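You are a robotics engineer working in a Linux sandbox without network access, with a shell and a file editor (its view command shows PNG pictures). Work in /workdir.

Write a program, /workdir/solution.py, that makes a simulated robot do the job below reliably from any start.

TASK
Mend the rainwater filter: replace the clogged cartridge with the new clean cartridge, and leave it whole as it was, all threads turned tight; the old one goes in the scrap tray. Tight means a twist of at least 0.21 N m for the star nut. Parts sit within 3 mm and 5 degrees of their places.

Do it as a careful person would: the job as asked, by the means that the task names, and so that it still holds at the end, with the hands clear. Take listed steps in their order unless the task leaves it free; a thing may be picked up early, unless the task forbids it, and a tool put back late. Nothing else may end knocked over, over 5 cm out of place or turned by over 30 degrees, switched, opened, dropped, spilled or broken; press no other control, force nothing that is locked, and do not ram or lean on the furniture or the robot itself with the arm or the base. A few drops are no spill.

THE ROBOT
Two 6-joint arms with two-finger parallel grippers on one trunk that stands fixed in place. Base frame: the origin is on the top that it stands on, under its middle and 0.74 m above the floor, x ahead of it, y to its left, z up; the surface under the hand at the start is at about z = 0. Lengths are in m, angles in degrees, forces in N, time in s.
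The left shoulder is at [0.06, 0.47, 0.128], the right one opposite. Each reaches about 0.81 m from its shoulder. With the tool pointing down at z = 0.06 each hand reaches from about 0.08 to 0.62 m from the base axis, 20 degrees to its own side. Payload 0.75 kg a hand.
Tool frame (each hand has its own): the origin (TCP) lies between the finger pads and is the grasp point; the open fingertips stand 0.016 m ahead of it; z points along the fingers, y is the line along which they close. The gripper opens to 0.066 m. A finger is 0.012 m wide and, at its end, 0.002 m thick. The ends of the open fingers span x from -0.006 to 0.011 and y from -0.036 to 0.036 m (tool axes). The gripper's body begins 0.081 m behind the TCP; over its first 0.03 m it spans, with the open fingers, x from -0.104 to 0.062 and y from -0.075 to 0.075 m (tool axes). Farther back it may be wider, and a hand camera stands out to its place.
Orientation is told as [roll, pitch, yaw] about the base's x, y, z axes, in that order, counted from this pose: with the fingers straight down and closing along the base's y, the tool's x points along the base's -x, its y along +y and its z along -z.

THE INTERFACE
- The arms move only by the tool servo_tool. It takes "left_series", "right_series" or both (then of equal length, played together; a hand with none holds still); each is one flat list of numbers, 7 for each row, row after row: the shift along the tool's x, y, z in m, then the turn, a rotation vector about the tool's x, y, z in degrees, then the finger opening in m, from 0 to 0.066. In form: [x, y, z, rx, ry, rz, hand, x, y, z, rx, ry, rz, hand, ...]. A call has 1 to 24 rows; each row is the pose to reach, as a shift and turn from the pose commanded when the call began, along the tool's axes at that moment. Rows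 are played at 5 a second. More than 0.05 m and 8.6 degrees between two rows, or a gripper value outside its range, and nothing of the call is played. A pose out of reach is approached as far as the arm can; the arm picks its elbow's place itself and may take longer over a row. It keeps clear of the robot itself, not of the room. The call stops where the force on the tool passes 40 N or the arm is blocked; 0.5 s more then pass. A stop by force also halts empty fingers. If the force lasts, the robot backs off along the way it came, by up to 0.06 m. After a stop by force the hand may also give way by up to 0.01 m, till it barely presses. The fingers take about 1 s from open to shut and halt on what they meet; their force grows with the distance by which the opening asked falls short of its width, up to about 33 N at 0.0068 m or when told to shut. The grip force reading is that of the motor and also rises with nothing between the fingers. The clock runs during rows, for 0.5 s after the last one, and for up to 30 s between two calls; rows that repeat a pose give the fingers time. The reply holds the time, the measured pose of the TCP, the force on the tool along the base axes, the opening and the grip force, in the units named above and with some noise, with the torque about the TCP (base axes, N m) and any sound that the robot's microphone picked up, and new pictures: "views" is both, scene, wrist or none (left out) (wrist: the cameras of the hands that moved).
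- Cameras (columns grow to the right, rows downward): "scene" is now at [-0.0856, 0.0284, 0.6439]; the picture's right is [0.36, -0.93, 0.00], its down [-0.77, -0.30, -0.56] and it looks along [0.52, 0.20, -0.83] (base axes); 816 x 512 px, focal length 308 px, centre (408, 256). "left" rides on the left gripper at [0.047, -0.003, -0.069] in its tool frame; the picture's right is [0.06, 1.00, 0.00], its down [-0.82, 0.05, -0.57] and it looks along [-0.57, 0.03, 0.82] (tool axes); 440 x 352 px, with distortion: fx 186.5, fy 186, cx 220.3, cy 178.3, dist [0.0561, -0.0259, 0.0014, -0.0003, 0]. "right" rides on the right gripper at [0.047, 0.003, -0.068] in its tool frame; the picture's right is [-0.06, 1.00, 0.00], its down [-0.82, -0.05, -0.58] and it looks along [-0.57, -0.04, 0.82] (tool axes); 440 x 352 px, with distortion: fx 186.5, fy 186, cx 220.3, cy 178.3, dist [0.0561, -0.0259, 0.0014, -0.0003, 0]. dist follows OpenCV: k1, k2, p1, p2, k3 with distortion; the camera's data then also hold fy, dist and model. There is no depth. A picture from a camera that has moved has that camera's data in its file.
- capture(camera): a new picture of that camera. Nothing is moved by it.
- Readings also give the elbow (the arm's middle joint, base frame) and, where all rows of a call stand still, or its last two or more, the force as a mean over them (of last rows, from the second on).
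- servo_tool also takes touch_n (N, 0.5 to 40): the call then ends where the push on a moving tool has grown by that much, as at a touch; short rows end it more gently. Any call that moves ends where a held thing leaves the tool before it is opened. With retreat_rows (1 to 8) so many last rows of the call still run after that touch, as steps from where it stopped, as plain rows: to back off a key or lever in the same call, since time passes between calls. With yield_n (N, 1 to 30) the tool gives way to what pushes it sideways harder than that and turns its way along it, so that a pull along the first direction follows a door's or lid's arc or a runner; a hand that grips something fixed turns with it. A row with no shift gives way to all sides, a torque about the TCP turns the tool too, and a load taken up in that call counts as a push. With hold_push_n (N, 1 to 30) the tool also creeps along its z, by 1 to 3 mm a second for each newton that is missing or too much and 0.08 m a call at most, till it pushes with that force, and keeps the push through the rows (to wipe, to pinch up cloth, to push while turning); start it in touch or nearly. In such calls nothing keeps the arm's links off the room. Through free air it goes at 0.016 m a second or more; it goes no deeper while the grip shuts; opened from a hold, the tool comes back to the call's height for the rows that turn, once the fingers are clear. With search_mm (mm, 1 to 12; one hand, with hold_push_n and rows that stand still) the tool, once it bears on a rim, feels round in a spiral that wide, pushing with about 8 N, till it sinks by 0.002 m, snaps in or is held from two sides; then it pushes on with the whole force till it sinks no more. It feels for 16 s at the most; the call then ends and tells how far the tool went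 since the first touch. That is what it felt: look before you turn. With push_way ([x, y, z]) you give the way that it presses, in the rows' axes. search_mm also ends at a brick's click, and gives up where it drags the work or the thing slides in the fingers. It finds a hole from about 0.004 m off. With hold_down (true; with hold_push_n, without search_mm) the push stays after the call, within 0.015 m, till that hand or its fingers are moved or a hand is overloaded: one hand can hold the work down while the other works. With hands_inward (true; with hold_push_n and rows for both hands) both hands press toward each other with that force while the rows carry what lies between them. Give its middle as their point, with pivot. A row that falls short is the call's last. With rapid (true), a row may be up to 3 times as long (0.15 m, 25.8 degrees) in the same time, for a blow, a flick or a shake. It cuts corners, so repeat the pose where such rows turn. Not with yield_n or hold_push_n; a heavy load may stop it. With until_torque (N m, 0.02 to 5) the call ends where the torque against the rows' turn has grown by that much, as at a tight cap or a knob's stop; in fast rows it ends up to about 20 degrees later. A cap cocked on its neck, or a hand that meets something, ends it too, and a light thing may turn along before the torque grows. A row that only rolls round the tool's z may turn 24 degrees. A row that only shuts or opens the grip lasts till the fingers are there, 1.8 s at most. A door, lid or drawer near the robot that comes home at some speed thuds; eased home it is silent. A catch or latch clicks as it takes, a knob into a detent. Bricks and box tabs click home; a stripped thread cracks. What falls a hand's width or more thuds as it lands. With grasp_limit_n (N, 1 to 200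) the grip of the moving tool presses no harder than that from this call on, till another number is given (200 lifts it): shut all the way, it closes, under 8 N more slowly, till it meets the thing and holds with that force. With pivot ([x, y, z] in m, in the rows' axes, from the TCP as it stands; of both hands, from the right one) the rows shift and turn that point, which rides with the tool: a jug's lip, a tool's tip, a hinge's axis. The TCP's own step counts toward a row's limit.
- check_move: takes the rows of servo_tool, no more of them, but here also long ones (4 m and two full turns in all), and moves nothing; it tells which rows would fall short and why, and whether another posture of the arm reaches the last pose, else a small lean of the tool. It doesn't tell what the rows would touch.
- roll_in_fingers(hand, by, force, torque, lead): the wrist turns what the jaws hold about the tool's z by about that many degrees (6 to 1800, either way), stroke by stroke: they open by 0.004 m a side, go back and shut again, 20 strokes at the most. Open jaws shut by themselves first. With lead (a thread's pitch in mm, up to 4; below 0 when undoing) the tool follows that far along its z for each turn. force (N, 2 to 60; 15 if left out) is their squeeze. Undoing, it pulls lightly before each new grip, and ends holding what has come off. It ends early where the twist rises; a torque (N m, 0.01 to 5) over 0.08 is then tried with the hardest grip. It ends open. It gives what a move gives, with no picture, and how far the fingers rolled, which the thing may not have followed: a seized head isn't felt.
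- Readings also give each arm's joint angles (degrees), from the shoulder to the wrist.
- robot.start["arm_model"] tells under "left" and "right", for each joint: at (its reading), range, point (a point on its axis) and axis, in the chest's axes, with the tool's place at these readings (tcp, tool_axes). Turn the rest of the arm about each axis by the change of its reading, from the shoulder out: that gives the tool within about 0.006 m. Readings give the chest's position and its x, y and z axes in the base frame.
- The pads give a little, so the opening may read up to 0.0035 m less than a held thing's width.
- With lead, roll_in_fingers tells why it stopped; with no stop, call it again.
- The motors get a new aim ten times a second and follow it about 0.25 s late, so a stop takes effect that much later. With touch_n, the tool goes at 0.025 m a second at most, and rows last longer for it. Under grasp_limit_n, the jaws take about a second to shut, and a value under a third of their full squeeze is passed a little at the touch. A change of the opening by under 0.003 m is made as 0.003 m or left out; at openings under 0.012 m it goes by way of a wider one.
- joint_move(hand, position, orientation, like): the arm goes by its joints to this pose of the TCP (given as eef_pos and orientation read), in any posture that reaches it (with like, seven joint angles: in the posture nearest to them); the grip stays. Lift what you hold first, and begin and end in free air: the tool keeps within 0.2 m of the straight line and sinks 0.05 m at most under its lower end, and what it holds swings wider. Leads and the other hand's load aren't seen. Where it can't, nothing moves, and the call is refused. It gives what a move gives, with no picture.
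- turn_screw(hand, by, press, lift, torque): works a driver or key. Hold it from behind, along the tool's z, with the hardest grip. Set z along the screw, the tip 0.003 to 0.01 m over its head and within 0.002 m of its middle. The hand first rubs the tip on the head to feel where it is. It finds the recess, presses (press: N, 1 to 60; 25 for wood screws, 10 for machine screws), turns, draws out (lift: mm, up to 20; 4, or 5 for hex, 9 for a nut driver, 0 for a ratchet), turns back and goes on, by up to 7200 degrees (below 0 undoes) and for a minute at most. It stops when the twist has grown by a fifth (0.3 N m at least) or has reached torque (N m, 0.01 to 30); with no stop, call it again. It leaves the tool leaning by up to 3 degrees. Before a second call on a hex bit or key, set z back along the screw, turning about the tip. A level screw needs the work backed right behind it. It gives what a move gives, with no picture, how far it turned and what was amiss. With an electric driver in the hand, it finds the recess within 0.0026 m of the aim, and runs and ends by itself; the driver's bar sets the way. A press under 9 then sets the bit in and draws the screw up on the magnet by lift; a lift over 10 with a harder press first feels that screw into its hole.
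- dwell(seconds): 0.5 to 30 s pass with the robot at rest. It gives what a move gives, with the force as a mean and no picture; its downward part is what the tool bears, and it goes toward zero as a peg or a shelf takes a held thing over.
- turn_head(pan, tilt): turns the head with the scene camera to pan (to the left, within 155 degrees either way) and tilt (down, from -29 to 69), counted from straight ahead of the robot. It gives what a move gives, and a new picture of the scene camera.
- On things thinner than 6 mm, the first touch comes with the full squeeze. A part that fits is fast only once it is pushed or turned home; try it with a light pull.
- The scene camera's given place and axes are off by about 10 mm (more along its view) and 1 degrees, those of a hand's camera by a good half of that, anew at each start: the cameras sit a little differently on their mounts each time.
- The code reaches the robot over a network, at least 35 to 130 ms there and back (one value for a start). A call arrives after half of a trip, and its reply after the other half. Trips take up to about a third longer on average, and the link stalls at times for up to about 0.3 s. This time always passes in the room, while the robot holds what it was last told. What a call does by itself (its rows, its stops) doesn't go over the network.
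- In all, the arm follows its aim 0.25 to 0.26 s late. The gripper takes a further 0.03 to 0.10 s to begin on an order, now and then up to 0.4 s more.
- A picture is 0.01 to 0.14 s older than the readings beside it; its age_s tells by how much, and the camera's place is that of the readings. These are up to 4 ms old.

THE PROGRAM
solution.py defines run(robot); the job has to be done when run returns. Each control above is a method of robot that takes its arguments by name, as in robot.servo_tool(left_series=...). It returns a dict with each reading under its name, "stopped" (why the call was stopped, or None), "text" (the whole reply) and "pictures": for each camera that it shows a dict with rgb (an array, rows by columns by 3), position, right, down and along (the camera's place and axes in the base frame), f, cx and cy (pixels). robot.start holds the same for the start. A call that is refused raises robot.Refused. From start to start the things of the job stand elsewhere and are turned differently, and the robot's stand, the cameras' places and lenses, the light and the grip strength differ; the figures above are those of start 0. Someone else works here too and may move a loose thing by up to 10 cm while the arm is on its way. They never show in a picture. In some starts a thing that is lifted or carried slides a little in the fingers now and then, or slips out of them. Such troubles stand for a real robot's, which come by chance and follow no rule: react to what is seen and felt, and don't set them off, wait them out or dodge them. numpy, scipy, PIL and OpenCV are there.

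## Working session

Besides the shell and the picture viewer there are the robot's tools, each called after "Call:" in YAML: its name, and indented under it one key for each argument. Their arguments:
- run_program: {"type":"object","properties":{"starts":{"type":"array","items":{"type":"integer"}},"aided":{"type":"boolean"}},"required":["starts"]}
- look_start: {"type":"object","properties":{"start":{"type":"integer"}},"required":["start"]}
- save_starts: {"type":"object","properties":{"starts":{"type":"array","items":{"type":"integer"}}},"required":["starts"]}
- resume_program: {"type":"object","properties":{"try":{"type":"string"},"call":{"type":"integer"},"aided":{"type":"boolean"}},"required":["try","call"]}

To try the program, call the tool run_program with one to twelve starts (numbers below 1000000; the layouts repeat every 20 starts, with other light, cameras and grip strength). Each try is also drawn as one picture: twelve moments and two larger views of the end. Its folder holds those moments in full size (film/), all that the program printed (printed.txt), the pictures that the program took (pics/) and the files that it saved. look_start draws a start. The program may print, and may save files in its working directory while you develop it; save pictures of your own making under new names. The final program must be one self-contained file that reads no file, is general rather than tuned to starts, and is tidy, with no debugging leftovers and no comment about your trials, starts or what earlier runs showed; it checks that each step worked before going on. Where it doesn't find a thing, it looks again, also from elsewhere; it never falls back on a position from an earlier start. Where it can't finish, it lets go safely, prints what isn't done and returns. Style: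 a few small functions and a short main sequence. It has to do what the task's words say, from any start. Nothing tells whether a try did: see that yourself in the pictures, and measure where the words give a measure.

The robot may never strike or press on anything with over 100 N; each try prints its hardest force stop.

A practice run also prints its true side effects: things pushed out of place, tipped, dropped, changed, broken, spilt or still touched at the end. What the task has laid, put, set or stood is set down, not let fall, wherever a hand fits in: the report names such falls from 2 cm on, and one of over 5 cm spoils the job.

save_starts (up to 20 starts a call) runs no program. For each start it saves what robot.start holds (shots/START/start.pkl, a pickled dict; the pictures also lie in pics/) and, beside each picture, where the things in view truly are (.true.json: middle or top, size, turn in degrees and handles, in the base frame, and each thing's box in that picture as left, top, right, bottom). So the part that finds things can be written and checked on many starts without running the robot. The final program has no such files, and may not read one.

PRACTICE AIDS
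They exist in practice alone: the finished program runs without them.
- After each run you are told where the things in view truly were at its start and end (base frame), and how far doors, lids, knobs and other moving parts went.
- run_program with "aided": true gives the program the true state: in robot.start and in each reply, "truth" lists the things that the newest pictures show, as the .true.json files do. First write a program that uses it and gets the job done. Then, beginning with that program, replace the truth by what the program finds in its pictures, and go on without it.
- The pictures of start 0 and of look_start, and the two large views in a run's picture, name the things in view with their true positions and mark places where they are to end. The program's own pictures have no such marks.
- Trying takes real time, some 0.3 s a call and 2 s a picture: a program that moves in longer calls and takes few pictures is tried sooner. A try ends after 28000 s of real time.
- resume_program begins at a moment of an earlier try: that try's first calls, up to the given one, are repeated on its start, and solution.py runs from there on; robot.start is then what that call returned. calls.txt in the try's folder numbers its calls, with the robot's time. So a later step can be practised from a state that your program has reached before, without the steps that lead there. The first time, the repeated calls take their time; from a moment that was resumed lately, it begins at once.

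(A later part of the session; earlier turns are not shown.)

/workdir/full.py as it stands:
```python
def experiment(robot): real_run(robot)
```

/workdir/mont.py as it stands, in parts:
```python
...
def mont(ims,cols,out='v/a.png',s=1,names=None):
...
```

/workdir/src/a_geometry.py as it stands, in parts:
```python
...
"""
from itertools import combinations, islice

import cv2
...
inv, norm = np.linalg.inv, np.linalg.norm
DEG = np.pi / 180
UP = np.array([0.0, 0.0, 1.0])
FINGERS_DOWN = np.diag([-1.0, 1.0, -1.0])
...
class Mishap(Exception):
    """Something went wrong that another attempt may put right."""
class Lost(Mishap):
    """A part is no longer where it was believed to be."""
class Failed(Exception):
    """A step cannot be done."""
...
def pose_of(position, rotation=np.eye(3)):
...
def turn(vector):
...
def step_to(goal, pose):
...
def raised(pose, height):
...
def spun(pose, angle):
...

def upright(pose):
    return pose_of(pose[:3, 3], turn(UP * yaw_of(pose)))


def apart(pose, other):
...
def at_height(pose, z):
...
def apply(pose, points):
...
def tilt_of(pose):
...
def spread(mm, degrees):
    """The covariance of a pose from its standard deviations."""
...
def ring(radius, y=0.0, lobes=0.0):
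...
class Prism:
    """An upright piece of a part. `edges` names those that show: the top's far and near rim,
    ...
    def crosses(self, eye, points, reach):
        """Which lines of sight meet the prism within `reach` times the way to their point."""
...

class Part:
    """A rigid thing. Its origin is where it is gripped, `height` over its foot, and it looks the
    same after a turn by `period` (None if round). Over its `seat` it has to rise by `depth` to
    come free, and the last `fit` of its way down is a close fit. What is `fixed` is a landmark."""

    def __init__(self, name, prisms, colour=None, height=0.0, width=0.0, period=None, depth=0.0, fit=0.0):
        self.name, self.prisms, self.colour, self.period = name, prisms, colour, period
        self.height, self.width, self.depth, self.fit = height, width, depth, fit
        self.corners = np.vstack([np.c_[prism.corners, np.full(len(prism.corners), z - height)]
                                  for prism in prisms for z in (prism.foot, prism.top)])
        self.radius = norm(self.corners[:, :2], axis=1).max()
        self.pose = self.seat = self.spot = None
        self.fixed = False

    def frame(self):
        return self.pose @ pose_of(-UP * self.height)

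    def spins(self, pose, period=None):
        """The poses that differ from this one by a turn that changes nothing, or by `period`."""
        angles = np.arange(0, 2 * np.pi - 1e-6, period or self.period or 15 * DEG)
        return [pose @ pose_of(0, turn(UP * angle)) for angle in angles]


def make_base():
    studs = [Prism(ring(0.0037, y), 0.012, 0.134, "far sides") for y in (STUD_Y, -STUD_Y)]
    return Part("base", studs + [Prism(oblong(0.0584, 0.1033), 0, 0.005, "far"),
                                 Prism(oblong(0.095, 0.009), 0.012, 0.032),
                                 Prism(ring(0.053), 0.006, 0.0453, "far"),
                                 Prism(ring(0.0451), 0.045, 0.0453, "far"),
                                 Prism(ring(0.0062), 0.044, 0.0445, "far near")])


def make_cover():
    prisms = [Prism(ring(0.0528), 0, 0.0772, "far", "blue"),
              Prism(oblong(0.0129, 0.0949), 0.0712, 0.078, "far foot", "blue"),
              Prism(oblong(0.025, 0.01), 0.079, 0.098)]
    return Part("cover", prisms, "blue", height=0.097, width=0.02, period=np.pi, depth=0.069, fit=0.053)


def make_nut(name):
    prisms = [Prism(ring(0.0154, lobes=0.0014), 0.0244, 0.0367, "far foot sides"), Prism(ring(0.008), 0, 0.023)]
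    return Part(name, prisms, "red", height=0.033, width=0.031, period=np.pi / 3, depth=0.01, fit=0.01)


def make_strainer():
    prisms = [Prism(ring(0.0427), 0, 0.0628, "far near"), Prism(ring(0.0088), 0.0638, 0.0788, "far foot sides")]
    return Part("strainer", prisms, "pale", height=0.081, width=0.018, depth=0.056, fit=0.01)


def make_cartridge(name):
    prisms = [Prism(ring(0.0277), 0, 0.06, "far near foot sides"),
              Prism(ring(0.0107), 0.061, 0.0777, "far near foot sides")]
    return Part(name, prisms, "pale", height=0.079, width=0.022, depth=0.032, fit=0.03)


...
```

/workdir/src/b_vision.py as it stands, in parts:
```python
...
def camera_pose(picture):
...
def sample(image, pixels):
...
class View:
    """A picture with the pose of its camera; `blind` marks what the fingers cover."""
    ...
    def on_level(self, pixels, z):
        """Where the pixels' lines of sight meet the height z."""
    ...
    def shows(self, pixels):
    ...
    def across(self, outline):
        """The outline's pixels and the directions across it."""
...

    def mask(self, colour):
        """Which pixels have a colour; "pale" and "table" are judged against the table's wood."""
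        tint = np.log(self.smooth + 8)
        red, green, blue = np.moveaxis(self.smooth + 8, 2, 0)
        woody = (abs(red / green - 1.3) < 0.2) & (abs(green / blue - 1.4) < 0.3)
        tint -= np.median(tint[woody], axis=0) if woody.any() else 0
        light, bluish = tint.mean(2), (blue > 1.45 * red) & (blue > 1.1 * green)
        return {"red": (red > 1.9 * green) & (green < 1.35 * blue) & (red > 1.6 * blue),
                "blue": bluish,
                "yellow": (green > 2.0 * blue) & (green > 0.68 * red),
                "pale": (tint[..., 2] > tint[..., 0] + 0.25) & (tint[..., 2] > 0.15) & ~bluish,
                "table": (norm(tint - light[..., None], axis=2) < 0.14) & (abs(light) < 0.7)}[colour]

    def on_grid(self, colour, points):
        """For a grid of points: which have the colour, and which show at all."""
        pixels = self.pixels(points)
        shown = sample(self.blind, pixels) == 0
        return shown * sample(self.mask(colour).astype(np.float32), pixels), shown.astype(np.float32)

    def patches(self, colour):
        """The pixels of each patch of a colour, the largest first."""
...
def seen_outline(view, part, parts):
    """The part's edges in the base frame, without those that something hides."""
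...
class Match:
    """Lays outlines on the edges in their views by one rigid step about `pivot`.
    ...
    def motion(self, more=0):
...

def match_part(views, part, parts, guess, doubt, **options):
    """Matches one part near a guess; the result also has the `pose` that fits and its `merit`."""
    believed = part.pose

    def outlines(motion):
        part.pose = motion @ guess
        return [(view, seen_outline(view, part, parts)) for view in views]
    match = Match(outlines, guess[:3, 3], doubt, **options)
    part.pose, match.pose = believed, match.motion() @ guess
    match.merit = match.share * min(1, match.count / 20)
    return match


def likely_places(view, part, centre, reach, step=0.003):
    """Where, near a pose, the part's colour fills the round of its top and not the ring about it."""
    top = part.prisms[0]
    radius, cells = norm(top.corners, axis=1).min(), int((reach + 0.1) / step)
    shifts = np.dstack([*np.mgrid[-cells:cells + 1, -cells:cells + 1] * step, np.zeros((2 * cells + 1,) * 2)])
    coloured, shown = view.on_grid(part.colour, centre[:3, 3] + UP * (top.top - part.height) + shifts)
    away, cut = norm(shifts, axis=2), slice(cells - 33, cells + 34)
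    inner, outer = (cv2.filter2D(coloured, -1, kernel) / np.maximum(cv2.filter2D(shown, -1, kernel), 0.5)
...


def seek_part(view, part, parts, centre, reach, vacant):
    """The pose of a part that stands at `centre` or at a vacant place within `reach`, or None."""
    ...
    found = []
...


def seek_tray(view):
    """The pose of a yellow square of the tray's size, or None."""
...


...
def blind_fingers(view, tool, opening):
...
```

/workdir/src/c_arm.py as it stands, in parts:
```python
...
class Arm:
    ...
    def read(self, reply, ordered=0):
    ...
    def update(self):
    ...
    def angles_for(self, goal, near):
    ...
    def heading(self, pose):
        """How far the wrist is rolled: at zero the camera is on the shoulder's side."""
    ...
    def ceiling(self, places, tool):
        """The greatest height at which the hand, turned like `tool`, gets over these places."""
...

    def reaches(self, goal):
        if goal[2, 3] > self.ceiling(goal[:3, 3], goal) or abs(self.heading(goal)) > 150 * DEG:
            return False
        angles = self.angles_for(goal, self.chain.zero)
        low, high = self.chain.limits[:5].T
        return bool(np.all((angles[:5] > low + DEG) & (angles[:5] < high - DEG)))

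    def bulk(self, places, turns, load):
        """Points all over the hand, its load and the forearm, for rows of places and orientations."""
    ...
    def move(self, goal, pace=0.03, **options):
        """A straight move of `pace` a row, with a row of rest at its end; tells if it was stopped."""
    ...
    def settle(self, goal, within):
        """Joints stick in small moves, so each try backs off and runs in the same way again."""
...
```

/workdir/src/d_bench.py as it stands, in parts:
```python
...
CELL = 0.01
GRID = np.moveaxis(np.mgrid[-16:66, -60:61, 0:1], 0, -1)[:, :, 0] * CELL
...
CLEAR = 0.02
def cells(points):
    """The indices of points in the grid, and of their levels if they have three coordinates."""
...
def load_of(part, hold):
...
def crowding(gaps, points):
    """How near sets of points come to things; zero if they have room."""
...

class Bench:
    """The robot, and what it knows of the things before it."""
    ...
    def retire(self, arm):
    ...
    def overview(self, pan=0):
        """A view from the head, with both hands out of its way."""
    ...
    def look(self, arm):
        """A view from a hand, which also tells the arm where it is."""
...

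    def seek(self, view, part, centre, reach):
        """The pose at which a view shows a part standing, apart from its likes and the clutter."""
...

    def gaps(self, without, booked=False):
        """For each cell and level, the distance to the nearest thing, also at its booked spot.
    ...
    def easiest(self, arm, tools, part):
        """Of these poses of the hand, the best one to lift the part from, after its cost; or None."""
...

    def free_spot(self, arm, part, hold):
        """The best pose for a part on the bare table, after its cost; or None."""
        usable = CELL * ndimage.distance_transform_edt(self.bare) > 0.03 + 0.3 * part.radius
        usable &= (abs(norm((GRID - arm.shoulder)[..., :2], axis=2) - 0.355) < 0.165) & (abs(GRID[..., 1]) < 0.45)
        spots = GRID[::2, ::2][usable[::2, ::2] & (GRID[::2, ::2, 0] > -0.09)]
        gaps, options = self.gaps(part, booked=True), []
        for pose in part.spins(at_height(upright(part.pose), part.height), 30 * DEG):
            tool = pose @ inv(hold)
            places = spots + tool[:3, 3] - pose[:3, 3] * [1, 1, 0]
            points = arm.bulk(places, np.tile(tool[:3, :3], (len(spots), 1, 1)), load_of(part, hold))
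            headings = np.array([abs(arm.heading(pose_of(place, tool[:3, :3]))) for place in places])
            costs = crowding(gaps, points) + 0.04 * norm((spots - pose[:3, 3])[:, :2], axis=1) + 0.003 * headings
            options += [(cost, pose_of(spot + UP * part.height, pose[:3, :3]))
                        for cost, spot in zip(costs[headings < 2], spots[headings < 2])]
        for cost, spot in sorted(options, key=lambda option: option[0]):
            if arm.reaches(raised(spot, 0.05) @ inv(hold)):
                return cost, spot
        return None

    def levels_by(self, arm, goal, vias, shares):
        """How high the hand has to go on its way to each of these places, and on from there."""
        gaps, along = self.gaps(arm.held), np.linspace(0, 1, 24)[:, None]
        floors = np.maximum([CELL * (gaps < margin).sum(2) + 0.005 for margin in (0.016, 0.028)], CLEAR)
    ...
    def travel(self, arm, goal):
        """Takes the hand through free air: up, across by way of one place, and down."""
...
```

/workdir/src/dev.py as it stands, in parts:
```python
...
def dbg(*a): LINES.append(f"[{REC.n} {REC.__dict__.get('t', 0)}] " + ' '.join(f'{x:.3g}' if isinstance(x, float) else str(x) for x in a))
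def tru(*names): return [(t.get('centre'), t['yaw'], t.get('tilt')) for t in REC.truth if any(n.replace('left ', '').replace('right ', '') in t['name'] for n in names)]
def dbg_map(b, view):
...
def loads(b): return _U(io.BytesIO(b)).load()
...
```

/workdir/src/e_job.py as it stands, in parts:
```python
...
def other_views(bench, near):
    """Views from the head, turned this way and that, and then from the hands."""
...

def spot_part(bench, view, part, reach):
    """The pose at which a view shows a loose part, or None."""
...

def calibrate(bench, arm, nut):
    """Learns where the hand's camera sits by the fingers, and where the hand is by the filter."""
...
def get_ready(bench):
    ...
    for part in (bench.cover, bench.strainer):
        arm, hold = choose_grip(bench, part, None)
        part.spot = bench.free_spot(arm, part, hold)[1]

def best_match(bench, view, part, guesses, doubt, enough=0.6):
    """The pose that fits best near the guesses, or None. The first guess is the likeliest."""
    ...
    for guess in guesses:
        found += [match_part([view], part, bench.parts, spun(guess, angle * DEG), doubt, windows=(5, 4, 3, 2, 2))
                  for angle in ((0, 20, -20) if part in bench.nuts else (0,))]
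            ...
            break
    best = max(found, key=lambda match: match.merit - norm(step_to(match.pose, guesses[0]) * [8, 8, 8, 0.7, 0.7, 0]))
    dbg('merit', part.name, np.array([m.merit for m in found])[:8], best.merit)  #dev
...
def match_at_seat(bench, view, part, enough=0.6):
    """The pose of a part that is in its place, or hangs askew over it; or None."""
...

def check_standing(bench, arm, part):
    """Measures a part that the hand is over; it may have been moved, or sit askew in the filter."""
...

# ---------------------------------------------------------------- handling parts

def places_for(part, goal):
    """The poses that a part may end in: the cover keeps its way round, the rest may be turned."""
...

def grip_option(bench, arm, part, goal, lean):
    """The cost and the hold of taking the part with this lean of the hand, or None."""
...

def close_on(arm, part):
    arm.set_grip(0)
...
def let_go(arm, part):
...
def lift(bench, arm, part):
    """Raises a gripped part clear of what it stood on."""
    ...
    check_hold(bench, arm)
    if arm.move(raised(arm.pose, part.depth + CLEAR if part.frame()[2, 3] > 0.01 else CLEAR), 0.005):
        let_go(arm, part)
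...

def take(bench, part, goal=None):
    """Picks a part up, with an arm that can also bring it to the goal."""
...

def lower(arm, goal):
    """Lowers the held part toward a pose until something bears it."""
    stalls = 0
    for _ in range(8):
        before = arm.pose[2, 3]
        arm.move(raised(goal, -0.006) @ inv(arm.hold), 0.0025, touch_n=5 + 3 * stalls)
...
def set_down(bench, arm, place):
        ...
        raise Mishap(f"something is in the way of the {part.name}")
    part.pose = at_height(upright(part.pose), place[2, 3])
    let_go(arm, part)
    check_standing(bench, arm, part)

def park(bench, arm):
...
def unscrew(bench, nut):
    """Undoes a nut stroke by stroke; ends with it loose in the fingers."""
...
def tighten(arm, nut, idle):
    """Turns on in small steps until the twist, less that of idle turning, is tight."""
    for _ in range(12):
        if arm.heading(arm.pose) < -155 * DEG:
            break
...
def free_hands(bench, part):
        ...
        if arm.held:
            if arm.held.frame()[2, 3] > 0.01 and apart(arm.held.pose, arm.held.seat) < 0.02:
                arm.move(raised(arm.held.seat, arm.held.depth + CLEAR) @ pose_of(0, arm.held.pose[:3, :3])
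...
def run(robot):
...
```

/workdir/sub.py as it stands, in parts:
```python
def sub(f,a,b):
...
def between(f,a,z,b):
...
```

View /workdir/v/a.png

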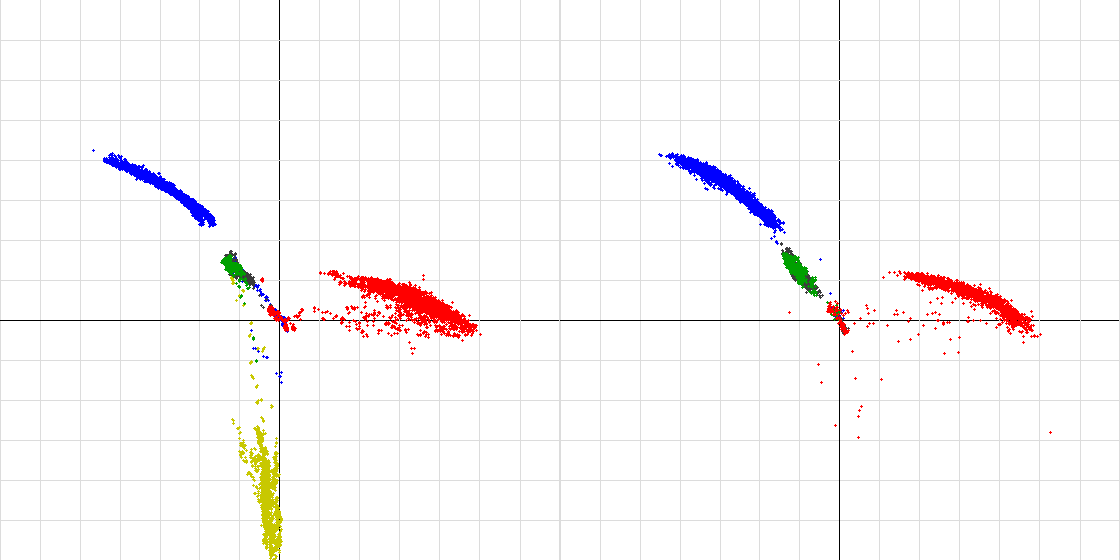

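```bash
cd /workdir && cp -r src src_016 && cat sub.py && cat > p1.py <<'E'
from sub import *
# ---------- geometry
sub('a','from itertools import combinations, islice\n','from collections import namedtuple\nfrom copy import copy\nfrom itertools import combinations, islice\n')
sub('a','''def upright(pose):''','''def twirled(pose, angle):
    return pose @ pose_of(0, turn(UP * angle))


def upright(pose):''')
between('a','class Part:','def make_base','''class Part:
    """A rigid thing. Its origin is where it is gripped, `height` over its foot, and it looks the
    same after a turn by `period` (None if round). Over its `seat` it has to rise by `depth` to
    come free, and the last `fit` of its way down is a close fit. Fallen over, it lies tilted by
    one of `falls` (degrees). What is `fixed` is a landmark; `missed` lists where it proved not to be."""

    def __init__(self, name, prisms, colour=None, height=0.0, width=0.0, period=None, depth=0.0, fit=0.0, falls=()):
        self.name, self.prisms, self.colour, self.period, self.falls = name, prisms, colour, period, falls
        self.height, self.width, self.depth, self.fit = height, width, depth, fit
        self.corners = np.vstack([np.c_[prism.corners, np.full(len(prism.corners), z - height)]
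                                  for prism in prisms for z in (prism.foot, prism.top)])
        self.radius = norm(self.corners[:, :2], axis=1).max()
        self.pose = self.seat = self.spot = None
        self.fixed, self.missed = False, []

    def frame(self):
        return self.pose @ pose_of(-UP * self.height)

    def at(self, pose):
        twin = copy(self)
        twin.pose = pose
        return twin

    def on_table(self):
        return apply(self.pose, self.corners)[:, 2].min() < 0.009

    def at_seat(self):
        return apart(self.pose, self.seat) < 0.04 and not self.on_table()

    def fallen(self):
        return tilt_of(self.pose) > 45 * DEG

    def resting(self, pose):
        """The pose lowered until the part touches the table."""
        return raised(pose, -apply(pose, self.corners)[:, 2].min())

    def spins(self, pose):
        """The poses that differ from this one by a turn that changes nothing."""
        return [twirled(pose, angle) for angle in np.arange(0, 2 * np.pi - 1e-6, self.period or 15 * DEG)]


''')
sub('a','''"far foot sides"), Prism(ring(0.008), 0, 0.023)]
    return Part(name, prisms, "red", height=0.033, width=0.031, period=np.pi / 3, depth=0.01, fit=0.01)''','''"far foot sides"),
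              Prism(ring(0.008), 0, 0.023, "foot sides")]
    return Part(name, prisms, "red", height=0.033, width=0.031, period=np.pi / 3, depth=0.01, fit=0.01, falls=(73, 180))''')
sub('a','width=0.018, depth=0.056, fit=0.01)','width=0.018, depth=0.056, fit=0.01, falls=(90,))')
sub('a','width=0.022, depth=0.032, fit=0.03)','width=0.022, depth=0.032, fit=0.03, falls=(90,))')
# ---------- vision
between('b','    def mask(self','    def on_grid','''    def mask(self, colour):
        """Which pixels have a colour, judged against the table's wood."""
        tint = np.log(self.smooth + 8)
        red, green, blue = np.moveaxis(self.smooth + 8, 2, 0)
        woody = (abs(red / green - 1.3) < 0.2) & (abs(green / blue - 1.4) < 0.3)
        tint -= np.median(tint[woody], axis=0) if woody.any() else 0
        light, redder, bluer = tint.mean(2), tint[..., 0] - tint[..., 1], tint[..., 2] - tint[..., 1]
        return {"red": (redder > 0.25) & (bluer > -0.1),
                "blue": bluer - redder > 0.7,
                "yellow": (bluer < -0.35) & (redder < 0.12),
                "pale": (abs(bluer - redder - 0.475) < 0.225) & (tint[..., 2] > 0.15),
                "table": (norm(tint - light[..., None], axis=2) < 0.14) & (abs(light) < 0.7)}[colour]

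''')
between('b','def match_part','def likely_places','''def match_part(view, part, parts, guess, doubt, **options):
    """Matches one part near a guess; the result also has the `pose` that fits and its `merit`."""
    others = [other for other in parts if other is not part]
    match = Match(lambda motion: [(view, seen_outline(view, part.at(motion @ guess), others))],
                  guess[:3, 3], doubt, **options)
    match.pose, match.merit = match.motion() @ guess, match.share * min(1, match.count / 20)
    return match


''')
between('b','def seek_part','def seek_tray','''def likely_falls(view, part, pixel):
    """The fallen poses about a pixel whose outlines meet the most contrast, the likeliest first."""
    steps, found = np.mgrid[-10:11, -10:11, 0:1].reshape(3, -1).T, []
    shifts, middle = steps * norm(np.ptp(part.corners, axis=0)) / 300, part.corners.mean(0)
    for tilt in part.falls:
        for way in range(0, 360 if tilt < 180 else 1, 10):
            pose = part.resting(pose_of(0, turn(UP * way * DEG) @ turn([0, tilt * DEG, 0])))
            pose = pose_of(view.on_level(pixel, apply(pose, middle)[2])[0] - apply(pose, middle)) @ pose
            outline = seen_outline(view, part.at(pose), [])
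            if len(outline) > 10:
                pixels, normals = view.pixels(outline[:, :3] + shifts[:, None]), 1.5 * view.across(outline)[1]
                change = sample(view.smooth, pixels + normals) - sample(view.smooth, pixels - normals)
                score = (norm(change, axis=2).clip(0, 40) * (sample(view.blind, pixels) == 0)).mean(1)
                found.append((score.max(), pose_of(shifts[score.argmax()]) @ pose))
    return [pose for _, pose in sorted(found, key=lambda pair: -pair[0])[:4]]


def match_places(view, part, parts, places):
    """The matches of a loose part at these places, turned this way and that, up to a very good one."""
    doubt = spread([8, 8, 1.5], [0.7, 0.7, 12])
    turns = sorted(np.arange(-0.5, 0.5, 15 * DEG / part.period) * part.period, key=abs) if part.period else [0]
    for place in places:
        for angle in turns:
            match = match_part(view, part, parts, twirled(place, angle), doubt, windows=(10, 7, 5, 3, 2, 2))
            yield match
            if match.merit > 0.85:
                return


''')
# ---------- arm
between('c','    def reaches','    def bulk','''    def reaches(self, goal):
        if goal[2, 3] > self.ceiling(goal[:3, 3], goal) or abs(self.heading(goal)) > 150 * DEG:
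            return False
        angles = self.angles_for(goal, np.r_[self.chain.zero[:5], self.sign * self.heading(goal)])
        low, high = self.chain.limits.T
        return bool(np.all((angles > low + DEG) & (angles < high - DEG)) and angles[4] > 20 * DEG)

''')
# ---------- bench
between('d','    def seek(self','    def gaps','''    def hidden(self, view, points, parts):
        """Which points the stand or these parts hide."""
        eye = view.pose[:3, 3]
        return np.any([prism.crosses(apply(back, eye), apply(back, points), 1) for part in (self.stand, *parts)
                       for back in [inv(part.frame())] for prism in part.prisms], axis=0)

    def vacant(self, part, place):
        """Whether a part may be at a place, for all that is known."""
        alike = [other for other in self.parts if other is not part and other.colour == part.colour]
        return (not self.clutter[cells(place[:2, 3])] and apart(place, self.base.pose) > 0.06
                and all(apart(place, other.pose) > other.radius for other in alike)
                and sum(apart(place, miss) < 0.025 for miss in part.missed) < 2)

    def fallen_places(self, view, part, centre, reach):
        """Fallen poses at the patches of the part's colour that belong to nothing else."""
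        others = set(self.parts) - {part, self.tray}
        for patch in view.patches(part.colour):
            ground = view.on_level(patch.mean(0), 0)
            if (apart(pose_of(ground), centre) < reach and not self.clutter[cells(ground[0, :2])]
                    and not self.hidden(view, ground, others)):
                yield from likely_falls(view, part, patch.mean(0))

    def seek(self, view, part, reach, fallen=True):
        """The pose at which a view shows a loose part within reach of where it was, or None."""
        centre = part.resting(upright(self.base.pose if part.pose is None else part.pose))
        known = part.pose if part.pose is not None and part.on_table() else centre

        def matches(places, most):
            vacant = islice((place for place in places if self.vacant(part, place)), most)
            return list(match_places(view, part, self.parts, vacant))
        found = matches(chain([known], likely_places(view, part, centre, reach)), 4)
        if fallen and (tilt_of(known) > 45 * DEG or all(match.merit < 0.65 for match in found)):
            found += matches(self.fallen_places(view, part, centre, reach), 24)
        best = max(found, key=lambda match: match.merit, default=None)
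        dbg('seek', part.name, best and best.merit, best and tilt_of(best.pose) / DEG, np.array([m.merit for m in found])[:24])  #dev
        return best.pose if best and best.merit > 0.65 else None

    def map_table(self, view):
        """Notes where the table is bare. What hides it, unless known, is taken to be tall."""
        self.bare = ndimage.median_filter(view.on_grid("table", GRID)[0], 3) > 0.5
        known = self.hidden(view, GRID.reshape(-1, 3), self.parts).reshape(self.bare.shape)
        strange = ~self.bare & (self.clutter | ~ndimage.binary_dilation(known, iterations=2))
        self.clutter = ndimage.binary_opening(strange, np.ones((7, 7)))
        self.clutter = ndimage.binary_dilation(self.clutter, iterations=6, mask=strange)
        dbg_map(self, view)  #dev

''')
sub('a','import combinations, islice','import chain, combinations, islice')
sub('d','''class Bench:''','''def landing(part, hold):
    """How a held part can be put on the table: upright, or as nearly so as the hand can lean."""
    fingers = inv(hold)[:3, 2]
    lean, axis = np.arccos(np.clip(-fingers[2], -1, 1)), np.cross(UP, fingers)
    return part.resting(pose_of(0, turn(axis / norm(axis) * (lean - 40 * DEG)) if lean > 80 * DEG else np.eye(3)))


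class Bench:''')
between('d','    def free_spot','    def levels_by','''    def free_spot(self, arm, part, hold):
        """The best pose for a part on the bare table, after its cost; or None."""
        away = norm((GRID - arm.shoulder)[..., :2], axis=2)
        usable = CELL * ndimage.distance_transform_edt(self.bare) > 0.03 + 0.3 * part.radius
        usable &= (abs(away - 0.355) < 0.165) & (abs(GRID[..., 1]) < 0.45) & (GRID[..., 0] > -0.09)
        usable[1::2], usable[:, 1::2] = False, False
        spots, gaps, options = GRID[usable], self.gaps(part, booked=True), []
        ways = 0.04 * norm((spots - part.seat[:3, 3])[:, :2], axis=1) + 0.1 * np.maximum(away[usable] - 0.43, 0)
        for angle in np.arange(0, 360, 30) * DEG:
            pose = spun(landing(part, hold), angle)
            tool = pose @ inv(hold)
            places = spots + tool[:3, 3]
            points = arm.bulk(places, np.tile(tool[:3, :3], (len(spots), 1, 1)), load_of(part, hold))
            headings = np.array([abs(arm.heading(pose_of(place, tool[:3, :3]))) for place in places])
            costs = crowding(gaps, points) + ways + 0.003 * headings
            options += [(cost, pose_of(spot) @ pose) for cost, spot in zip(costs[headings < 2], spots[headings < 2])]
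        for cost, spot in sorted(options, key=lambda option: option[0]):
            if all(arm.reaches(raised(spot, height) @ inv(hold)) for height in (0.05, 0)):
                return cost, spot
        return None

''')
# ---------- job
between('e','def spot_part','def calibrate','''def spot_part(bench, view, part, reach, fallen):
    return seek_tray(view) if part is bench.tray else bench.seek(view, part, reach, fallen)


def find(bench, part):
    """Looks everywhere for a loose part."""
    known = part.pose is not None
    for view in other_views(bench, part.pose if known else bench.base.pose):
        back = known and part.seat is not None and part.at_seat()
        pose = match_at_seat(bench, view, part, 0.75) if back else None
        if pose is None:
            pose = spot_part(bench, view, part, 0.45, known)
        if pose is not None:
            part.pose, part.fixed = pose, False
            dbg('found', part.name, pose[:3, 3] * 1000, pose[:3, 2], tru(part.name))  #dev
            return
    raise Failed(f"the {part.name} is not to be seen")


def survey(bench):
    """Notes which loose parts have been moved and where the table is bare."""
    view = bench.overview()
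    for part in bench.parts:
        if part.on_table() and not part.fixed and not part.fallen():
            pose = spot_part(bench, view, part, 0.13, False)
            dbg('survey', part.name, None if pose is None else step_to(pose, part.pose) * U)  #dev
            if pose is not None and apart(pose, part.pose) > 0.02:
                part.pose = pose
    bench.map_table(view)


''')
sub('e','''        arm, hold = choose_grip(bench, part, None)
        part.spot = bench.free_spot(arm, part, hold)[1]''','''        grip = choose_grip(bench, part, None)
        part.spot = bench.free_spot(grip.arm, part, inv(grip.tool) @ part.pose)[1]''')
sub('e','match_part([view], part, bench.parts, spun(guess, angle * DEG)','match_part(view, part, bench.parts, twirled(guess, angle * DEG)')
sub('e','''    best = max(found, key=lambda match: match.merit - norm(step_to(match.pose, guesses[0]) * [8, 8, 8, 0.7, 0.7, 0]))''','''    best = max(found, key=lambda match: match.merit - norm((match.pose - guesses[0])[:3, 2:] * [0.7, 8]))''')
between('e','def check_standing','# ---------------------------------------------------------------- handling','''def check_loose(bench, arm, part):
    """Measures a part that the hand is over; it may have been moved, have fallen, or sit askew."""
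    view = bench.look(arm)
    pose = match_at_seat(bench, view, part) if part.at_seat() else bench.seek(view, part, 0.13)
    dbg('standing', part.name, None if pose is None else (step_to(pose, part.pose) * U, pose[:3, 3] * 1000, pose[:3, 2]), tru(part.name))  #dev
    if pose is None:
        part.missed.append(part.pose)
        raise Lost(f"the {part.name} is not where it was")
    part.pose, part.missed = pose, []


def check_hold(bench, arm):
    """Measures how the held part lies in the fingers; it may have slid or tipped between them."""
    view, part = bench.look(arm), arm.held
    axes, own = np.kron(np.eye(2), arm.pose[:3, :3]), np.r_[0, 0, 0, part.pose[:3, 2]]
    doubt = axes @ spread([1, 0.5, 1.5], [0.3, 0.7, 1]) @ axes.T + np.outer(own, own) * (part in bench.nuts) * 0.02
    guesses = [raised(arm.pose @ pose_of(0, turn([0, tip * DEG, 0])) @ arm.hold, -slide)
               for tip in (0, 8, -8) for slide in (0, 0.005, 0.01)]
    pose = best_match(bench, view, part, guesses, doubt, 0.5)
    dbg('hold', part.name, None if pose is None else (step_to(pose, part.pose) * U, pose[:3, 3] * 1000, tilt_of(pose) / DEG), tru(part.name))  #dev
    if pose is not None:
        part.pose, arm.hold = pose, inv(arm.pose) @ pose
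    return pose is not None


''')
between('e','def grip_option','def close_on','''def grip_poses(part, lean):
    """Where a hand that leans so far toward its camera can grip a part. It comes at a fallen part
    from the side of the knob, with the fingertips clear of the table."""
    leaning = FINGERS_DOWN @ turn([0, -lean, 0])
    if not part.fallen():
        return [pose @ pose_of(0, leaning) for pose in part.spins(part.pose)]
    knob, axis = apply(part.pose, UP * (part.corners[:, 2].max() - 0.005)), part.pose[:3, 2]
    knob[2] = max(knob[2], 0.015)
    ways = [np.arctan2(axis[1], axis[0])] if axis[2] > -0.9 else np.arange(0, 360, 15) * DEG
    return [pose_of(knob, turn(UP * (way + np.pi * (lean > 0))) @ leaning) @ pose_of(-PAD) for way in ways]


def grip_option(bench, arm, part, goal, lean):
    """The best grip with this arm and lean, or None."""
    taking = bench.easiest(arm, grip_poses(part, lean), part)
    if taking is None:
        return None
    hold = inv(taking[1]) @ part.pose
    if goal is None:
        leaving = bench.free_spot(arm, part, hold)
    else:
        leaving = bench.easiest(arm, [place @ inv(hold) for place in places_for(part, goal)], part)
    dbg('grip', part.name, arm.side, lean / DEG, taking[0], leaving and leaving[0])  #dev
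    steep = abs(lean) if not part.fallen() else 0.5 * (tilt_of(part.pose) - abs(lean))
    return leaving and Grip(taking[0] + leaving[0] + 0.07 * steep, arm, lean, taking[1], goal)


def choose_grip(bench, part, goal):
    """A grip that serves to bring the part to the goal, or else to stand it on a free spot."""
    arms = [bench.arms[bench.nuts.index(part)]] if part in bench.nuts else bench.arms
    plans = [(goal, (0,) if part.period else (0, 12, 24)), (None, (12, 24, 36))]
    for aim, leans in [(None, (-40, -30, -15, 30, 42))] if part.fallen() else plans:
        grips = [grip_option(bench, arm, part, aim, lean * DEG) for arm in arms for lean in leans]
        if any(grips):
            return min(filter(None, grips), key=lambda grip: grip.cost)
    raise Failed(f"the {part.name} is out of reach")


''')
sub('e','''def places_for''','''PAD = np.array([0.0025, 0, 0.006])
Grip = namedtuple("Grip", "cost arm lean tool goal")


def places_for''')
sub('e','part.depth + CLEAR if part.frame()[2, 3] > 0.01 else CLEAR','CLEAR if part.on_table() else part.depth + CLEAR')
between('e','def take(','def lower','''def reach_for(bench, part, goal):
    """Brings an open hand over a part, following it if it has moved; tells the grip to take."""
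    for _ in range(5):
        planned, grip = part.pose, choose_grip(bench, part, goal)
        for other in set(bench.arms) - {grip.arm}:
            bench.retire(other)
        grip.arm.grip = part.width + 0.024
        bench.travel(grip.arm, raised(grip.tool, 0.07 if part.fallen() else 0.045))
        check_loose(bench, grip.arm, part)
        tool = min(grip_poses(part, grip.lean), key=lambda tool: norm(tool - grip.tool))
        if norm(step_to(tool, grip.tool) * [1, 1, 1, 0.03, 0.03, 0.03]) < 0.012 and part.pose[:3, 2] @ planned[:3, 2] > 0.9:
            return grip._replace(tool=tool)
    raise Lost(f"the {part.name} is not where it seemed")


def take(bench, part, goal=None):
    """Picks a part up, with an arm that can also bring it to the goal."""
    survey(bench)
    if part in bench.nuts and part.at_seat():
        arm = unscrew(bench, part)
        lift(bench, arm, part)
        return arm
    grip = reach_for(bench, part, goal)
    arm, fallen = grip.arm, part.fallen()
    arm.move(raised(grip.tool, 0.008), 0.008, touch_n=15)
    arm.settle(raised(grip.tool, 0.008), 0.0012)
    arm.move(grip.tool, 0.004)
    close_on(arm, part)
    lift(bench, arm, part)
    if fallen or grip.goal is not goal:
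        park(bench, arm)
        raise Mishap(f"the {part.name} had to be put within reach, upright")
    return arm


''')
sub('e','''    part.pose = at_height(upright(part.pose), place[2, 3])
    let_go(arm, part)
    check_standing''','''    part.pose = at_height(part.pose if part.fallen() else upright(part.pose), place[2, 3])
    let_go(arm, part)
    check_standing''')
sub('e','if arm.held.frame()[2, 3] > 0.01 and apart(arm.held.pose, arm.held.seat) < 0.02:','if arm.held.at_seat():')
sub('e','for _ in range(8):\n        try:','for _ in range(12):\n        try:')
s=open('src/e_job.py').read().replace('check_standing','check_loose');open('src/e_job.py','w').write(s)
E
python3 p1.py && ./build.py full.py && grep -n "chain" src/*.py | head -30
```

```text
def sub(f,a,b):
    f='src/'+{'a':'a_geometry','b':'b_vision','c':'c_arm','d':'d_bench','e':'e_job','dev':'dev'}.get(f,f)+'.py'
    s=open(f).read(); assert s.count(a)==1,(f,a,s.count(a)); open(f,'w').write(s.replace(a,b))
def between(f,a,z,b):
    f='src/'+{'a':'a_geometry','b':'b_vision','c':'c_arm','d':'d_bench','e':'e_job','dev':'dev'}.get(f,f)+'.py'
    s=open(f).read(); assert s.count(a)==1,(f,a,s.count(a)); i=s.index(a); j=s.index(z,i+1) if z else len(s); open(f,'w').write(s[:i]+b+s[j:])
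src/a_geometry.py:9:from itertools import chain, combinations, islice
src/c_arm.py:57:        self.chain = Chain(robot.start, side)
src/c_arm.py:58:        self.shoulder = self.chain.points[1]
src/c_arm.py:61:        self.angles, self.slack = self.chain.zero, np.zeros(6)
src/c_arm.py:69:        angles = self.chain.solve(self.told, np.radians(reply[self.side + "_joint angles"])[JOINTS])
src/c_arm.py:86:        return nudged(np.eye(4), errors[6:12]) @ self.chain.forward(self.angles + errors[:6] + errors[12:])[0]
src/c_arm.py:90:        return self.chain.solve(inv(nudged(np.eye(4), self.errors[6:12])) @ goal, near + offsets) - offsets
src/c_arm.py:115:        angles = self.angles_for(goal, np.r_[self.chain.zero[:5], self.sign * self.heading(goal)])
src/c_arm.py:116:        low, high = self.chain.limits.T
src/c_arm.py:150:        back, self.rows = inv(self.chain.forward(first)[0]), []
src/c_arm.py:153:            self.rows.append(step_to(back @ self.chain.forward(angles + slack + SAG)[0], np.eye(4)))
src/d_bench.py:109:        found = matches(chain([known], likely_places(view, part, centre, reach)), 4)
```

```bash
cd /workdir && python3 - <<'E'
from sub import *
sub('e','back = known and part.seat is not None and part.at_seat()','back = known and part.seat is not None and part.at_seat() and len(part.missed) < 2')
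E
./build.py full.py && cat >> hs.py <<'E'
def fresh(b):
    """the parts of an old bench, remade with the present models"""
    for k,new in dict(cover=make_cover(),strainer=make_strainer(),old=make_cartridge("clogged cartridge"),new=make_cartridge("clean cartridge")).items():
        o=getattr(b,k);new.pose,new.seat,new.spot,new.fixed=o.pose,o.seat,o.spot,o.fixed;setattr(b,k,new)
    for i,o in enumerate(b.nuts):
        new=make_nut(o.name);new.pose,new.seat,new.spot,new.fixed=o.pose,o.seat,o.spot,o.fixed;b.nuts[i]=new
    return b
def all_views(run):
    """(call, camera, bench, view, truth) for every head picture and every look"""
    d=f'runs/{run}'
    st,log=pickle.load(open(d+'/log.pkl','rb'));states=pickle.load(open(d+'/states.pkl','rb'))
    shots={n:(p,parts) for n,p,parts in pickle.load(open(d+'/shots.pkl','rb'))}
    k=0;pics=sorted(glob.glob(d+'/pics/*.png'))[3:];op={}
    for n,(c,a,o) in enumerate(log,1):
        op.update({s:o[s+'_opening'] for s in('left','right') if s+'_opening' in o})
        for cam in o['pictures']:
            f=pics[k];k+=1
            if not any(s<=n for s in states) or (cam!='scene' and n not in shots):continue
            def make(f=f,cam=cam,n=n,o=o,op=dict(op)):
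                b=fresh(loads(states[max(s for s in states if s<=n)])[0])
                pic={**o['pictures'][cam],'rgb':cv2.imread(f)[...,::-1]}
                P={p.name:p for p in (b.base,b.cover,b.strainer,b.old,b.new,*b.nuts,b.tray)}
                m=max(s for s in shots if s<=n)
                if m>=max(s for s in states if s<=n):
                    for name,pose,fixed in shots[m][1]:P[name].pose,P[name].fixed=pose,fixed
                if cam=='scene':v=View(pic,camera_pose(pic)@b.head_error)
                else:
                    arm=b.arms[cam=='right'];v=View(pic,shots[n][0]);arm.pose=v.pose@inv(arm.mount);blind_fingers(v,arm.pose,op[cam])
                return b,v
            yield n,cam,make,o.get('truth') or []
def crop(v,part,pose,b,size=200,s=None):
    c=v.pixels(apply(pose,part.corners.mean(0)));r=max(25,1.5*np.ptp(v.pixels(apply(pose,part.corners)),axis=0).max()/2);s=size/2/r
    M=np.array([[s,0,size/2-s*c[0]],[0,s,size/2-s*c[1]]]);im=cv2.warpAffine(v.rgb[...,::-1].copy(),M,(size,size),flags=cv2.INTER_CUBIC)
    for u in v.pixels(seen_outline(v,part.at(pose),[p for p in b.parts if p is not part])[:,:3])*s+M[:,2]:cv2.circle(im,(int(u[0]*16),int(u[1]*16)),12,(255,0,255) if part.colour!='red' else (255,255,0),-1,cv2.LINE_AA,4)
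    return im
E
cat > t19.py <<'E'
"""t19.py run... : the search for fallen parts in every picture that shows one"""
from hs import *
import sys,time
from multiprocessing import Pool
def job(run):
    out=[];last={}
    for n,cam,make,T in all_views(run):
        for t in T:
            if (t.get('tilt') or 0)>45 and t['centre'][2]<.06 and any(k in t['name'] for k in('nut','cartr','strai','cover')):
                b,v=make();c=np.array(t['centre'])
                key=(cam,t['name'],*(v.pose[:3,3]*50).round(),*(v.pose[:3,2]*10).round(),*(c*100).round())
                if key in last:continue
                last[key]=1
                part=min([p for p in b.parts if (p.name.split()[-1] in t['name'] and 'cartr' not in p.name) or p.name==t['name']],key=lambda p:norm(p.pose[:2,3]-c[:2])+p.fixed)
                if any(a.held is part for a in b.arms):continue
                part.pose=part.resting(upright(part.pose));L=[];S.dbg=lambda *a:L.append(a);t0=time.time()
                pose=b.seek(v,part,0.45);dt=time.time()-t0
                mid=None if pose is None else apply(pose,(part.corners.min(0)+part.corners.max(0))/2)
                txt=f"{run[1:3]}_{run[9:]} {n}{cam[0]} m{L[-1][2] or 0:.2f} t{L[-1][3] or 0:.0f}/{t['tilt']}"
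                im=crop(v,part,pose if pose is not None else pose_of(c+UP*(part.height/2)),b)
                out.append((im,txt,f"{txt} err {None if mid is None else ((mid-c)*1000).round()} {dt:.1f}s {L[-1][4]}"))
    return out
if __name__=='__main__':
    R=sum(Pool(4).map(job,sys.argv[1:]),[])
    for r in R:print(r[2][:170])
    mont([r[0] for r in R],8,names=[r[1] for r in R])
E
nproc; time python3 t19.py 016_start4 016_start6 016_start8 015_start4
```

```text
2
16_4 266s m0.60 t90/89 err None 4.4s [0.31 0.22 0.21 0.39 0.48 0.42 0.49 0.46 0.39 0.37 0.28 0.52 0.5  0.44 0.45 0.6 ]
16_4 267s m0.77 t90/89 err [ 1. -6. -0.] 4.1s [0.35 0.22 0.31 0.38 0.4  0.44 0.4  0.55 0.49 0.49 0.41 0.36 0.54 0.77 0.59 0.5 ]
16_4 268s m0.79 t90/89 err [-3. -4. -1.] 2.6s [0.34 0.28 0.17 0.26 0.43 0.37 0.54 0.58 0.57 0.5  0.79 0.77 0.42 0.33 0.48 0.45 0.35 0.35 0.35 0.36]
16_4 271l m0.47 t90/89 err None 1.1s [0.11 0.1  0.35 0.26 0.47 0.47 0.47 0.33 0.4  0.28 0.4  0.21]
16_4 274l m0.41 t90/89 err None 1.4s [0.12 0.36 0.37 0.19 0.25 0.34 0.23 0.26 0.41 0.36 0.36 0.38]
16_4 277l m0.46 t90/89 err None 1.4s [0.21 0.32 0.22 0.35 0.41 0.32 0.31 0.46 0.36 0.34 0.22 0.42]
16_4 283r m0.59 t90/89 err None 2.2s [0.17 0.37 0.17 0.29 0.28 0.23 0.27 0.24 0.35 0.21 0.36 0.19 0.39 0.45 0.59 0.52 0.47 0.56 0.5  0.52]
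16_4 286r m0.72 t90/89 err [ 11. -18.  -1.] 1.5s [0.2  0.41 0.34 0.37 0.72 0.59 0.31 0.72 0.28 0.31 0.36 0.33]
16_4 289r m0.46 t90/89 err None 1.1s [0.2  0.22 0.39 0.39 0.32 0.46 0.42 0.29 0.34 0.34 0.37 0.33]
16_6 225s m0.69 t0/74 err [-10.   3.   4.] 1.1s [0.09 0.14 0.18 0.14 0.6  0.69 0.66 0.64]
16_6 229r m0.00 t0/74 err None 0.7s [0. 0. 0. 0.]
16_6 235r m0.00 t0/74 err None 0.5s [0. 0. 0. 0.]
16_6 237r m0.00 t0/74 err None 0.5s [0. 0. 0. 0.]
16_6 240r m0.77 t0/74 err [ 65. 398.   3.] 1.2s [0.   0.   0.   0.   0.55 0.56 0.59 0.77 0.52 0.62 0.35 0.68]
16_6 248r m0.84 t0/74 err [ 79. 417.   5.] 0.9s [0.   0.   0.   0.   0.54 0.84 0.77 0.42]
16_6 254r m0.48 t0/74 err None 0.7s [0.   0.   0.   0.   0.35 0.42 0.39 0.48]
16_6 260r m0.00 t0/74 err None 0.6s [0. 0. 0. 0.]
16_6 262r m0.00 t0/74 err None 0.4s [0. 0. 0. 0.]
16_6 266r m0.00 t0/74 err None 0.3s [0. 0. 0. 0.]
16_6 268r m0.00 t0/74 err None 0.2s [0. 0. 0. 0.]
16_6 272r m0.00 t0/74 err None 0.2s [0. 0. 0. 0.]
16_6 279l m0.38 t0/74 err None 0.2s [0.29 0.37 0.16 0.38]
16_6 283l m0.22 t0/74 err None 0.2s [0.18 0.18 0.22 0.2 ]
16_6 285l m0.48 t0/74 err None 0.2s [0.28 0.4  0.41 0.48]
16_6 290l m0.75 t0/74 err [-9. 43.  3.] 0.5s [0.   0.   0.   0.   0.51 0.48 0.47 0.48 0.63 0.68 0.6  0.54 0.45 0.   0.45 0.75]
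16_6 293l m0.86 t0/74 err [  94. -185.    9.] 0.2s [0.   0.   0.   0.   0.86]
16_6 303r m0.72 t73/74 err [-8. -8.  1.] 0.9s [0.   0.   0.   0.06 0.52 0.5  0.34 0.38 0.69 0.53 0.69 0.54 0.66 0.41 0.72 0.62 0.67 0.5  0.7  0.52 0.43 0.38 0.36 0.49]
16_6 308r m0.67 t72/74 err [-7. -8.  1.] 0.9s [0.13 0.25 0.14 0.19 0.43 0.3  0.36 0.32 0.65 0.49 0.58 0.44 0.65 0.46 0.58 0.45 0.65 0.51 0.55 0.44 0.67 0.35 0.59 0.51]
16_6 310r m0.67 t73/73 err [-8. -7.  2.] 0.9s [0.   0.02 0.   0.   0.33 0.3  0.29 0.3  0.47 0.49 0.65 0.44 0.47 0.53 0.67 0.44 0.39 0.29 0.29 0.38 0.4  0.31 0.28 0.5 ]
16_6 314r m0.00 t0/73 err None 0.2s [0. 0. 0. 0.]
16_6 317r m0.00 t0/73 err None 0.2s [0. 0. 0. 0.]
16_6 322r m0.00 t0/73 err None 0.2s [0. 0. 0. 0.]
16_6 329s m0.67 t0/73 err [-9.  4.  5.] 0.4s [0.12 0.11 0.11 0.14 0.65 0.67 0.67 0.65 0.57 0.63 0.65 0.59]
16_6 332r m0.00 t0/73 err None 0.2s [0. 0. 0. 0.]
16_6 338r m0.00 t0/73 err None 0.2s [0. 0. 0. 0.]
16_6 340r m0.00 t0/73 err None 0.2s [0. 0. 0. 0.]
16_6 344r m0.00 t0/73 err None 0.2s [0. 0. 0. 0.]
16_6 347r m0.00 t0/73 err None 0.2s [0. 0. 0. 0.]
16_6 353r m0.00 t0/73 err None 0.2s [0. 0. 0. 0.]
16_6 356r m0.47 t0/73 err None 0.3s [0.   0.   0.   0.   0.38 0.42 0.38 0.47]
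16_6 364r m0.79 t0/73 err [ 80. 423.   6.] 0.3s [0.   0.   0.   0.   0.53 0.36 0.79 0.35]
16_6 369r m0.00 t0/73 err None 0.2s [0. 0. 0. 0.]
16_6 371r m0.73 t0/73 err [ 66. 406.   4.] 0.5s [0.   0.   0.   0.   0.73 0.67 0.67 0.6  0.41 0.4  0.5  0.38]
16_6 375r m0.64 t73/73 err None 0.9s [0.   0.   0.   0.   0.42 0.33 0.46 0.42 0.38 0.41 0.37 0.38 0.53 0.61 0.51 0.42 0.63 0.5  0.62 0.64 0.55 0.53 0.53 0.47]
16_6 378r m0.25 t0/73 err None 0.2s [0.25 0.2  0.2  0.25]
16_6 386r m0.30 t0/73 err None 0.2s [0.26 0.29 0.3  0.24]
16_6 388r m0.40 t0/73 err None 0.2s [0.3  0.4  0.1  0.35]
16_6 404l m0.00 t0/73 err None 0.2s [0. 0. 0. 0.]
16_6 410l m0.00 t0/73 err None 0.2s [0. 0. 0. 0.]
16_6 412l m0.05 t0/73 err None 0.3s [0.   0.   0.   0.   0.   0.   0.   0.05]
16_6 416l m0.15 t0/73 err None 0.4s [0.   0.   0.   0.   0.   0.   0.   0.   0.15 0.15 0.15 0.15 0.   0.   0.   0.  ]
16_6 418l m0.10 t0/73 err None 0.4s [0.   0.   0.   0.   0.1  0.05 0.05 0.05 0.   0.   0.   0.   0.   0.   0.   0.05]
16_6 426l m0.05 t0/73 err None 0.4s [0.   0.   0.   0.   0.   0.05 0.   0.05 0.   0.   0.   0.   0.   0.   0.   0.  ]
16_6 486l m0.71 t73/73 err [-1.  0.  1.] 1.3s [0.3  0.3  0.6  0.6  0.54 0.56 0.6  0.54 0.58 0.57 0.55 0.6  0.46 0.53 0.52 0.5  0.58 0.56 0.51 0.54 0.55 0.57 0.53 0.71]
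16_6 494r m0.00 t0/73 err None 0.2s [0. 0. 0. 0.]
16_6 504r m0.48 t0/73 err None 1.0s [0.12 0.25 0.18 0.22 0.34 0.38 0.45 0.48 0.39 0.36 0.34 0.26 0.31 0.33 0.29 0.25 0.39 0.35 0.39 0.3  0.39 0.28 0.38 0.29]
16_6 537r m0.46 t73/73 err None 1.2s [0.14 0.21 0.12 0.17 0.28 0.21 0.21 0.18 0.45 0.46 0.42 0.42 0.45 0.46 0.41 0.41 0.36 0.37 0.4  0.37 0.33 0.28 0.32 0.29]
16_8 465r m0.63 t73/179 err None 2.8s [0.16 0.09 0.09 0.09 0.47 0.35 0.47 0.37 0.44 0.63 0.56 0.47 0.44 0.63 0.6  0.46 0.49 0.63 0.61 0.5  0.45 0.42 0.45 0.51]
16_8 470s m0.77 t0/180 err [10.  4. -1.] 0.7s [0.15 0.27 0.29 0.23 0.63 0.75 0.77 0.77]
16_8 471s m0.77 t0/180 err [ 7.  8. -1.] 0.6s [0.07 0.11 0.06 0.08 0.73 0.77 0.63 0.71]
16_8 472s m0.83 t0/180 err [ 8.  1. -1.] 0.8s [0.23 0.17 0.21 0.2  0.81 0.75 0.63 0.83]
16_8 475r m0.70 t0/180 err [14. -6. -1.] 0.6s [0.18 0.09 0.29 0.11 0.7  0.62 0.66 0.61]
16_8 481r m0.70 t180/180 err [ 9. -1. -0.] 2.2s [0.21 0.23 0.2  0.27 0.41 0.43 0.5  0.45 0.53 0.7  0.49 0.62 0.38 0.41 0.33 0.28 0.45 0.37 0.36 0.33 0.3  0.3  0.29 0.4 ]
15_4 119l m0.64 t73/73 err None 1.5s [0.3  0.3  0.39 0.39 0.37 0.38 0.35 0.37 0.57 0.64 0.44 0.54 0.57 0.64 0.48 0.6  0.37 0.36 0.3  0.33 0.38 0.35 0.41 0.34]
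15_4 125s m0.76 t0/73 err [-10.  -9.   5.] 0.8s [0.5  0.6  0.67 0.71 0.59 0.67 0.67 0.76 0.   0.05 0.   0.   0.2  0.45 0.35 0.55]
15_4 129l m0.67 t73/73 err [-6. -2.  1.] 2.4s [0.27 0.21 0.27 0.3  0.35 0.25 0.25 0.25 0.67 0.66 0.64 0.67 0.36 0.3  0.39 0.31 0.33 0.43 0.33 0.28 0.44 0.66 0.39 0.65]
15_4 139l m0.72 t73/73 err [-7. -3.  1.] 1.5s [0.32 0.32 0.3  0.35 0.29 0.32 0.23 0.3  0.33 0.43 0.37 0.33 0.72 0.7  0.68 0.72 0.34 0.4  0.36 0.35 0.43 0.39 0.38 0.29]
real	0m24.709s
user	0m43.727s
sys	0m0.897s
```

```bash
cd /workdir && python3 - <<'E'
s=open('t19.py').read()
s=s.replace("                if key in last:continue\n","                if key in last or not v.shows(v.pixels(c))[0] or (cam!='scene' and norm(c-v.pose[:3,3])>(.2 if 'nut' in t['name'] else .35)):continue\n")
s=s.replace("im=crop(v,part,pose if pose is not None else pose_of(c+UP*(part.height/2)),b)","im=crop(v,part,S.BEST,b,220)")
s=s.replace("for r in R:print(r[2][:170])","for r in R:print(r[2].split('s [')[0])").replace("Pool(4)","Pool(2)").replace(",8,names",",7,names")
open('t19.py','w').write(s)
from sub import *
sub('d',"        dbg('seek', part.name,","        globals()['BEST'] = best.pose if best else centre  #dev\n        dbg('seek', part.name,")
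E
./build.py full.py; time python3 t19.py 016_start4 016_start6 016_start8 015_start4 >/dev/null
```

```text
real	0m15.018s
user	0m25.965s
sys	0m0.457s
```

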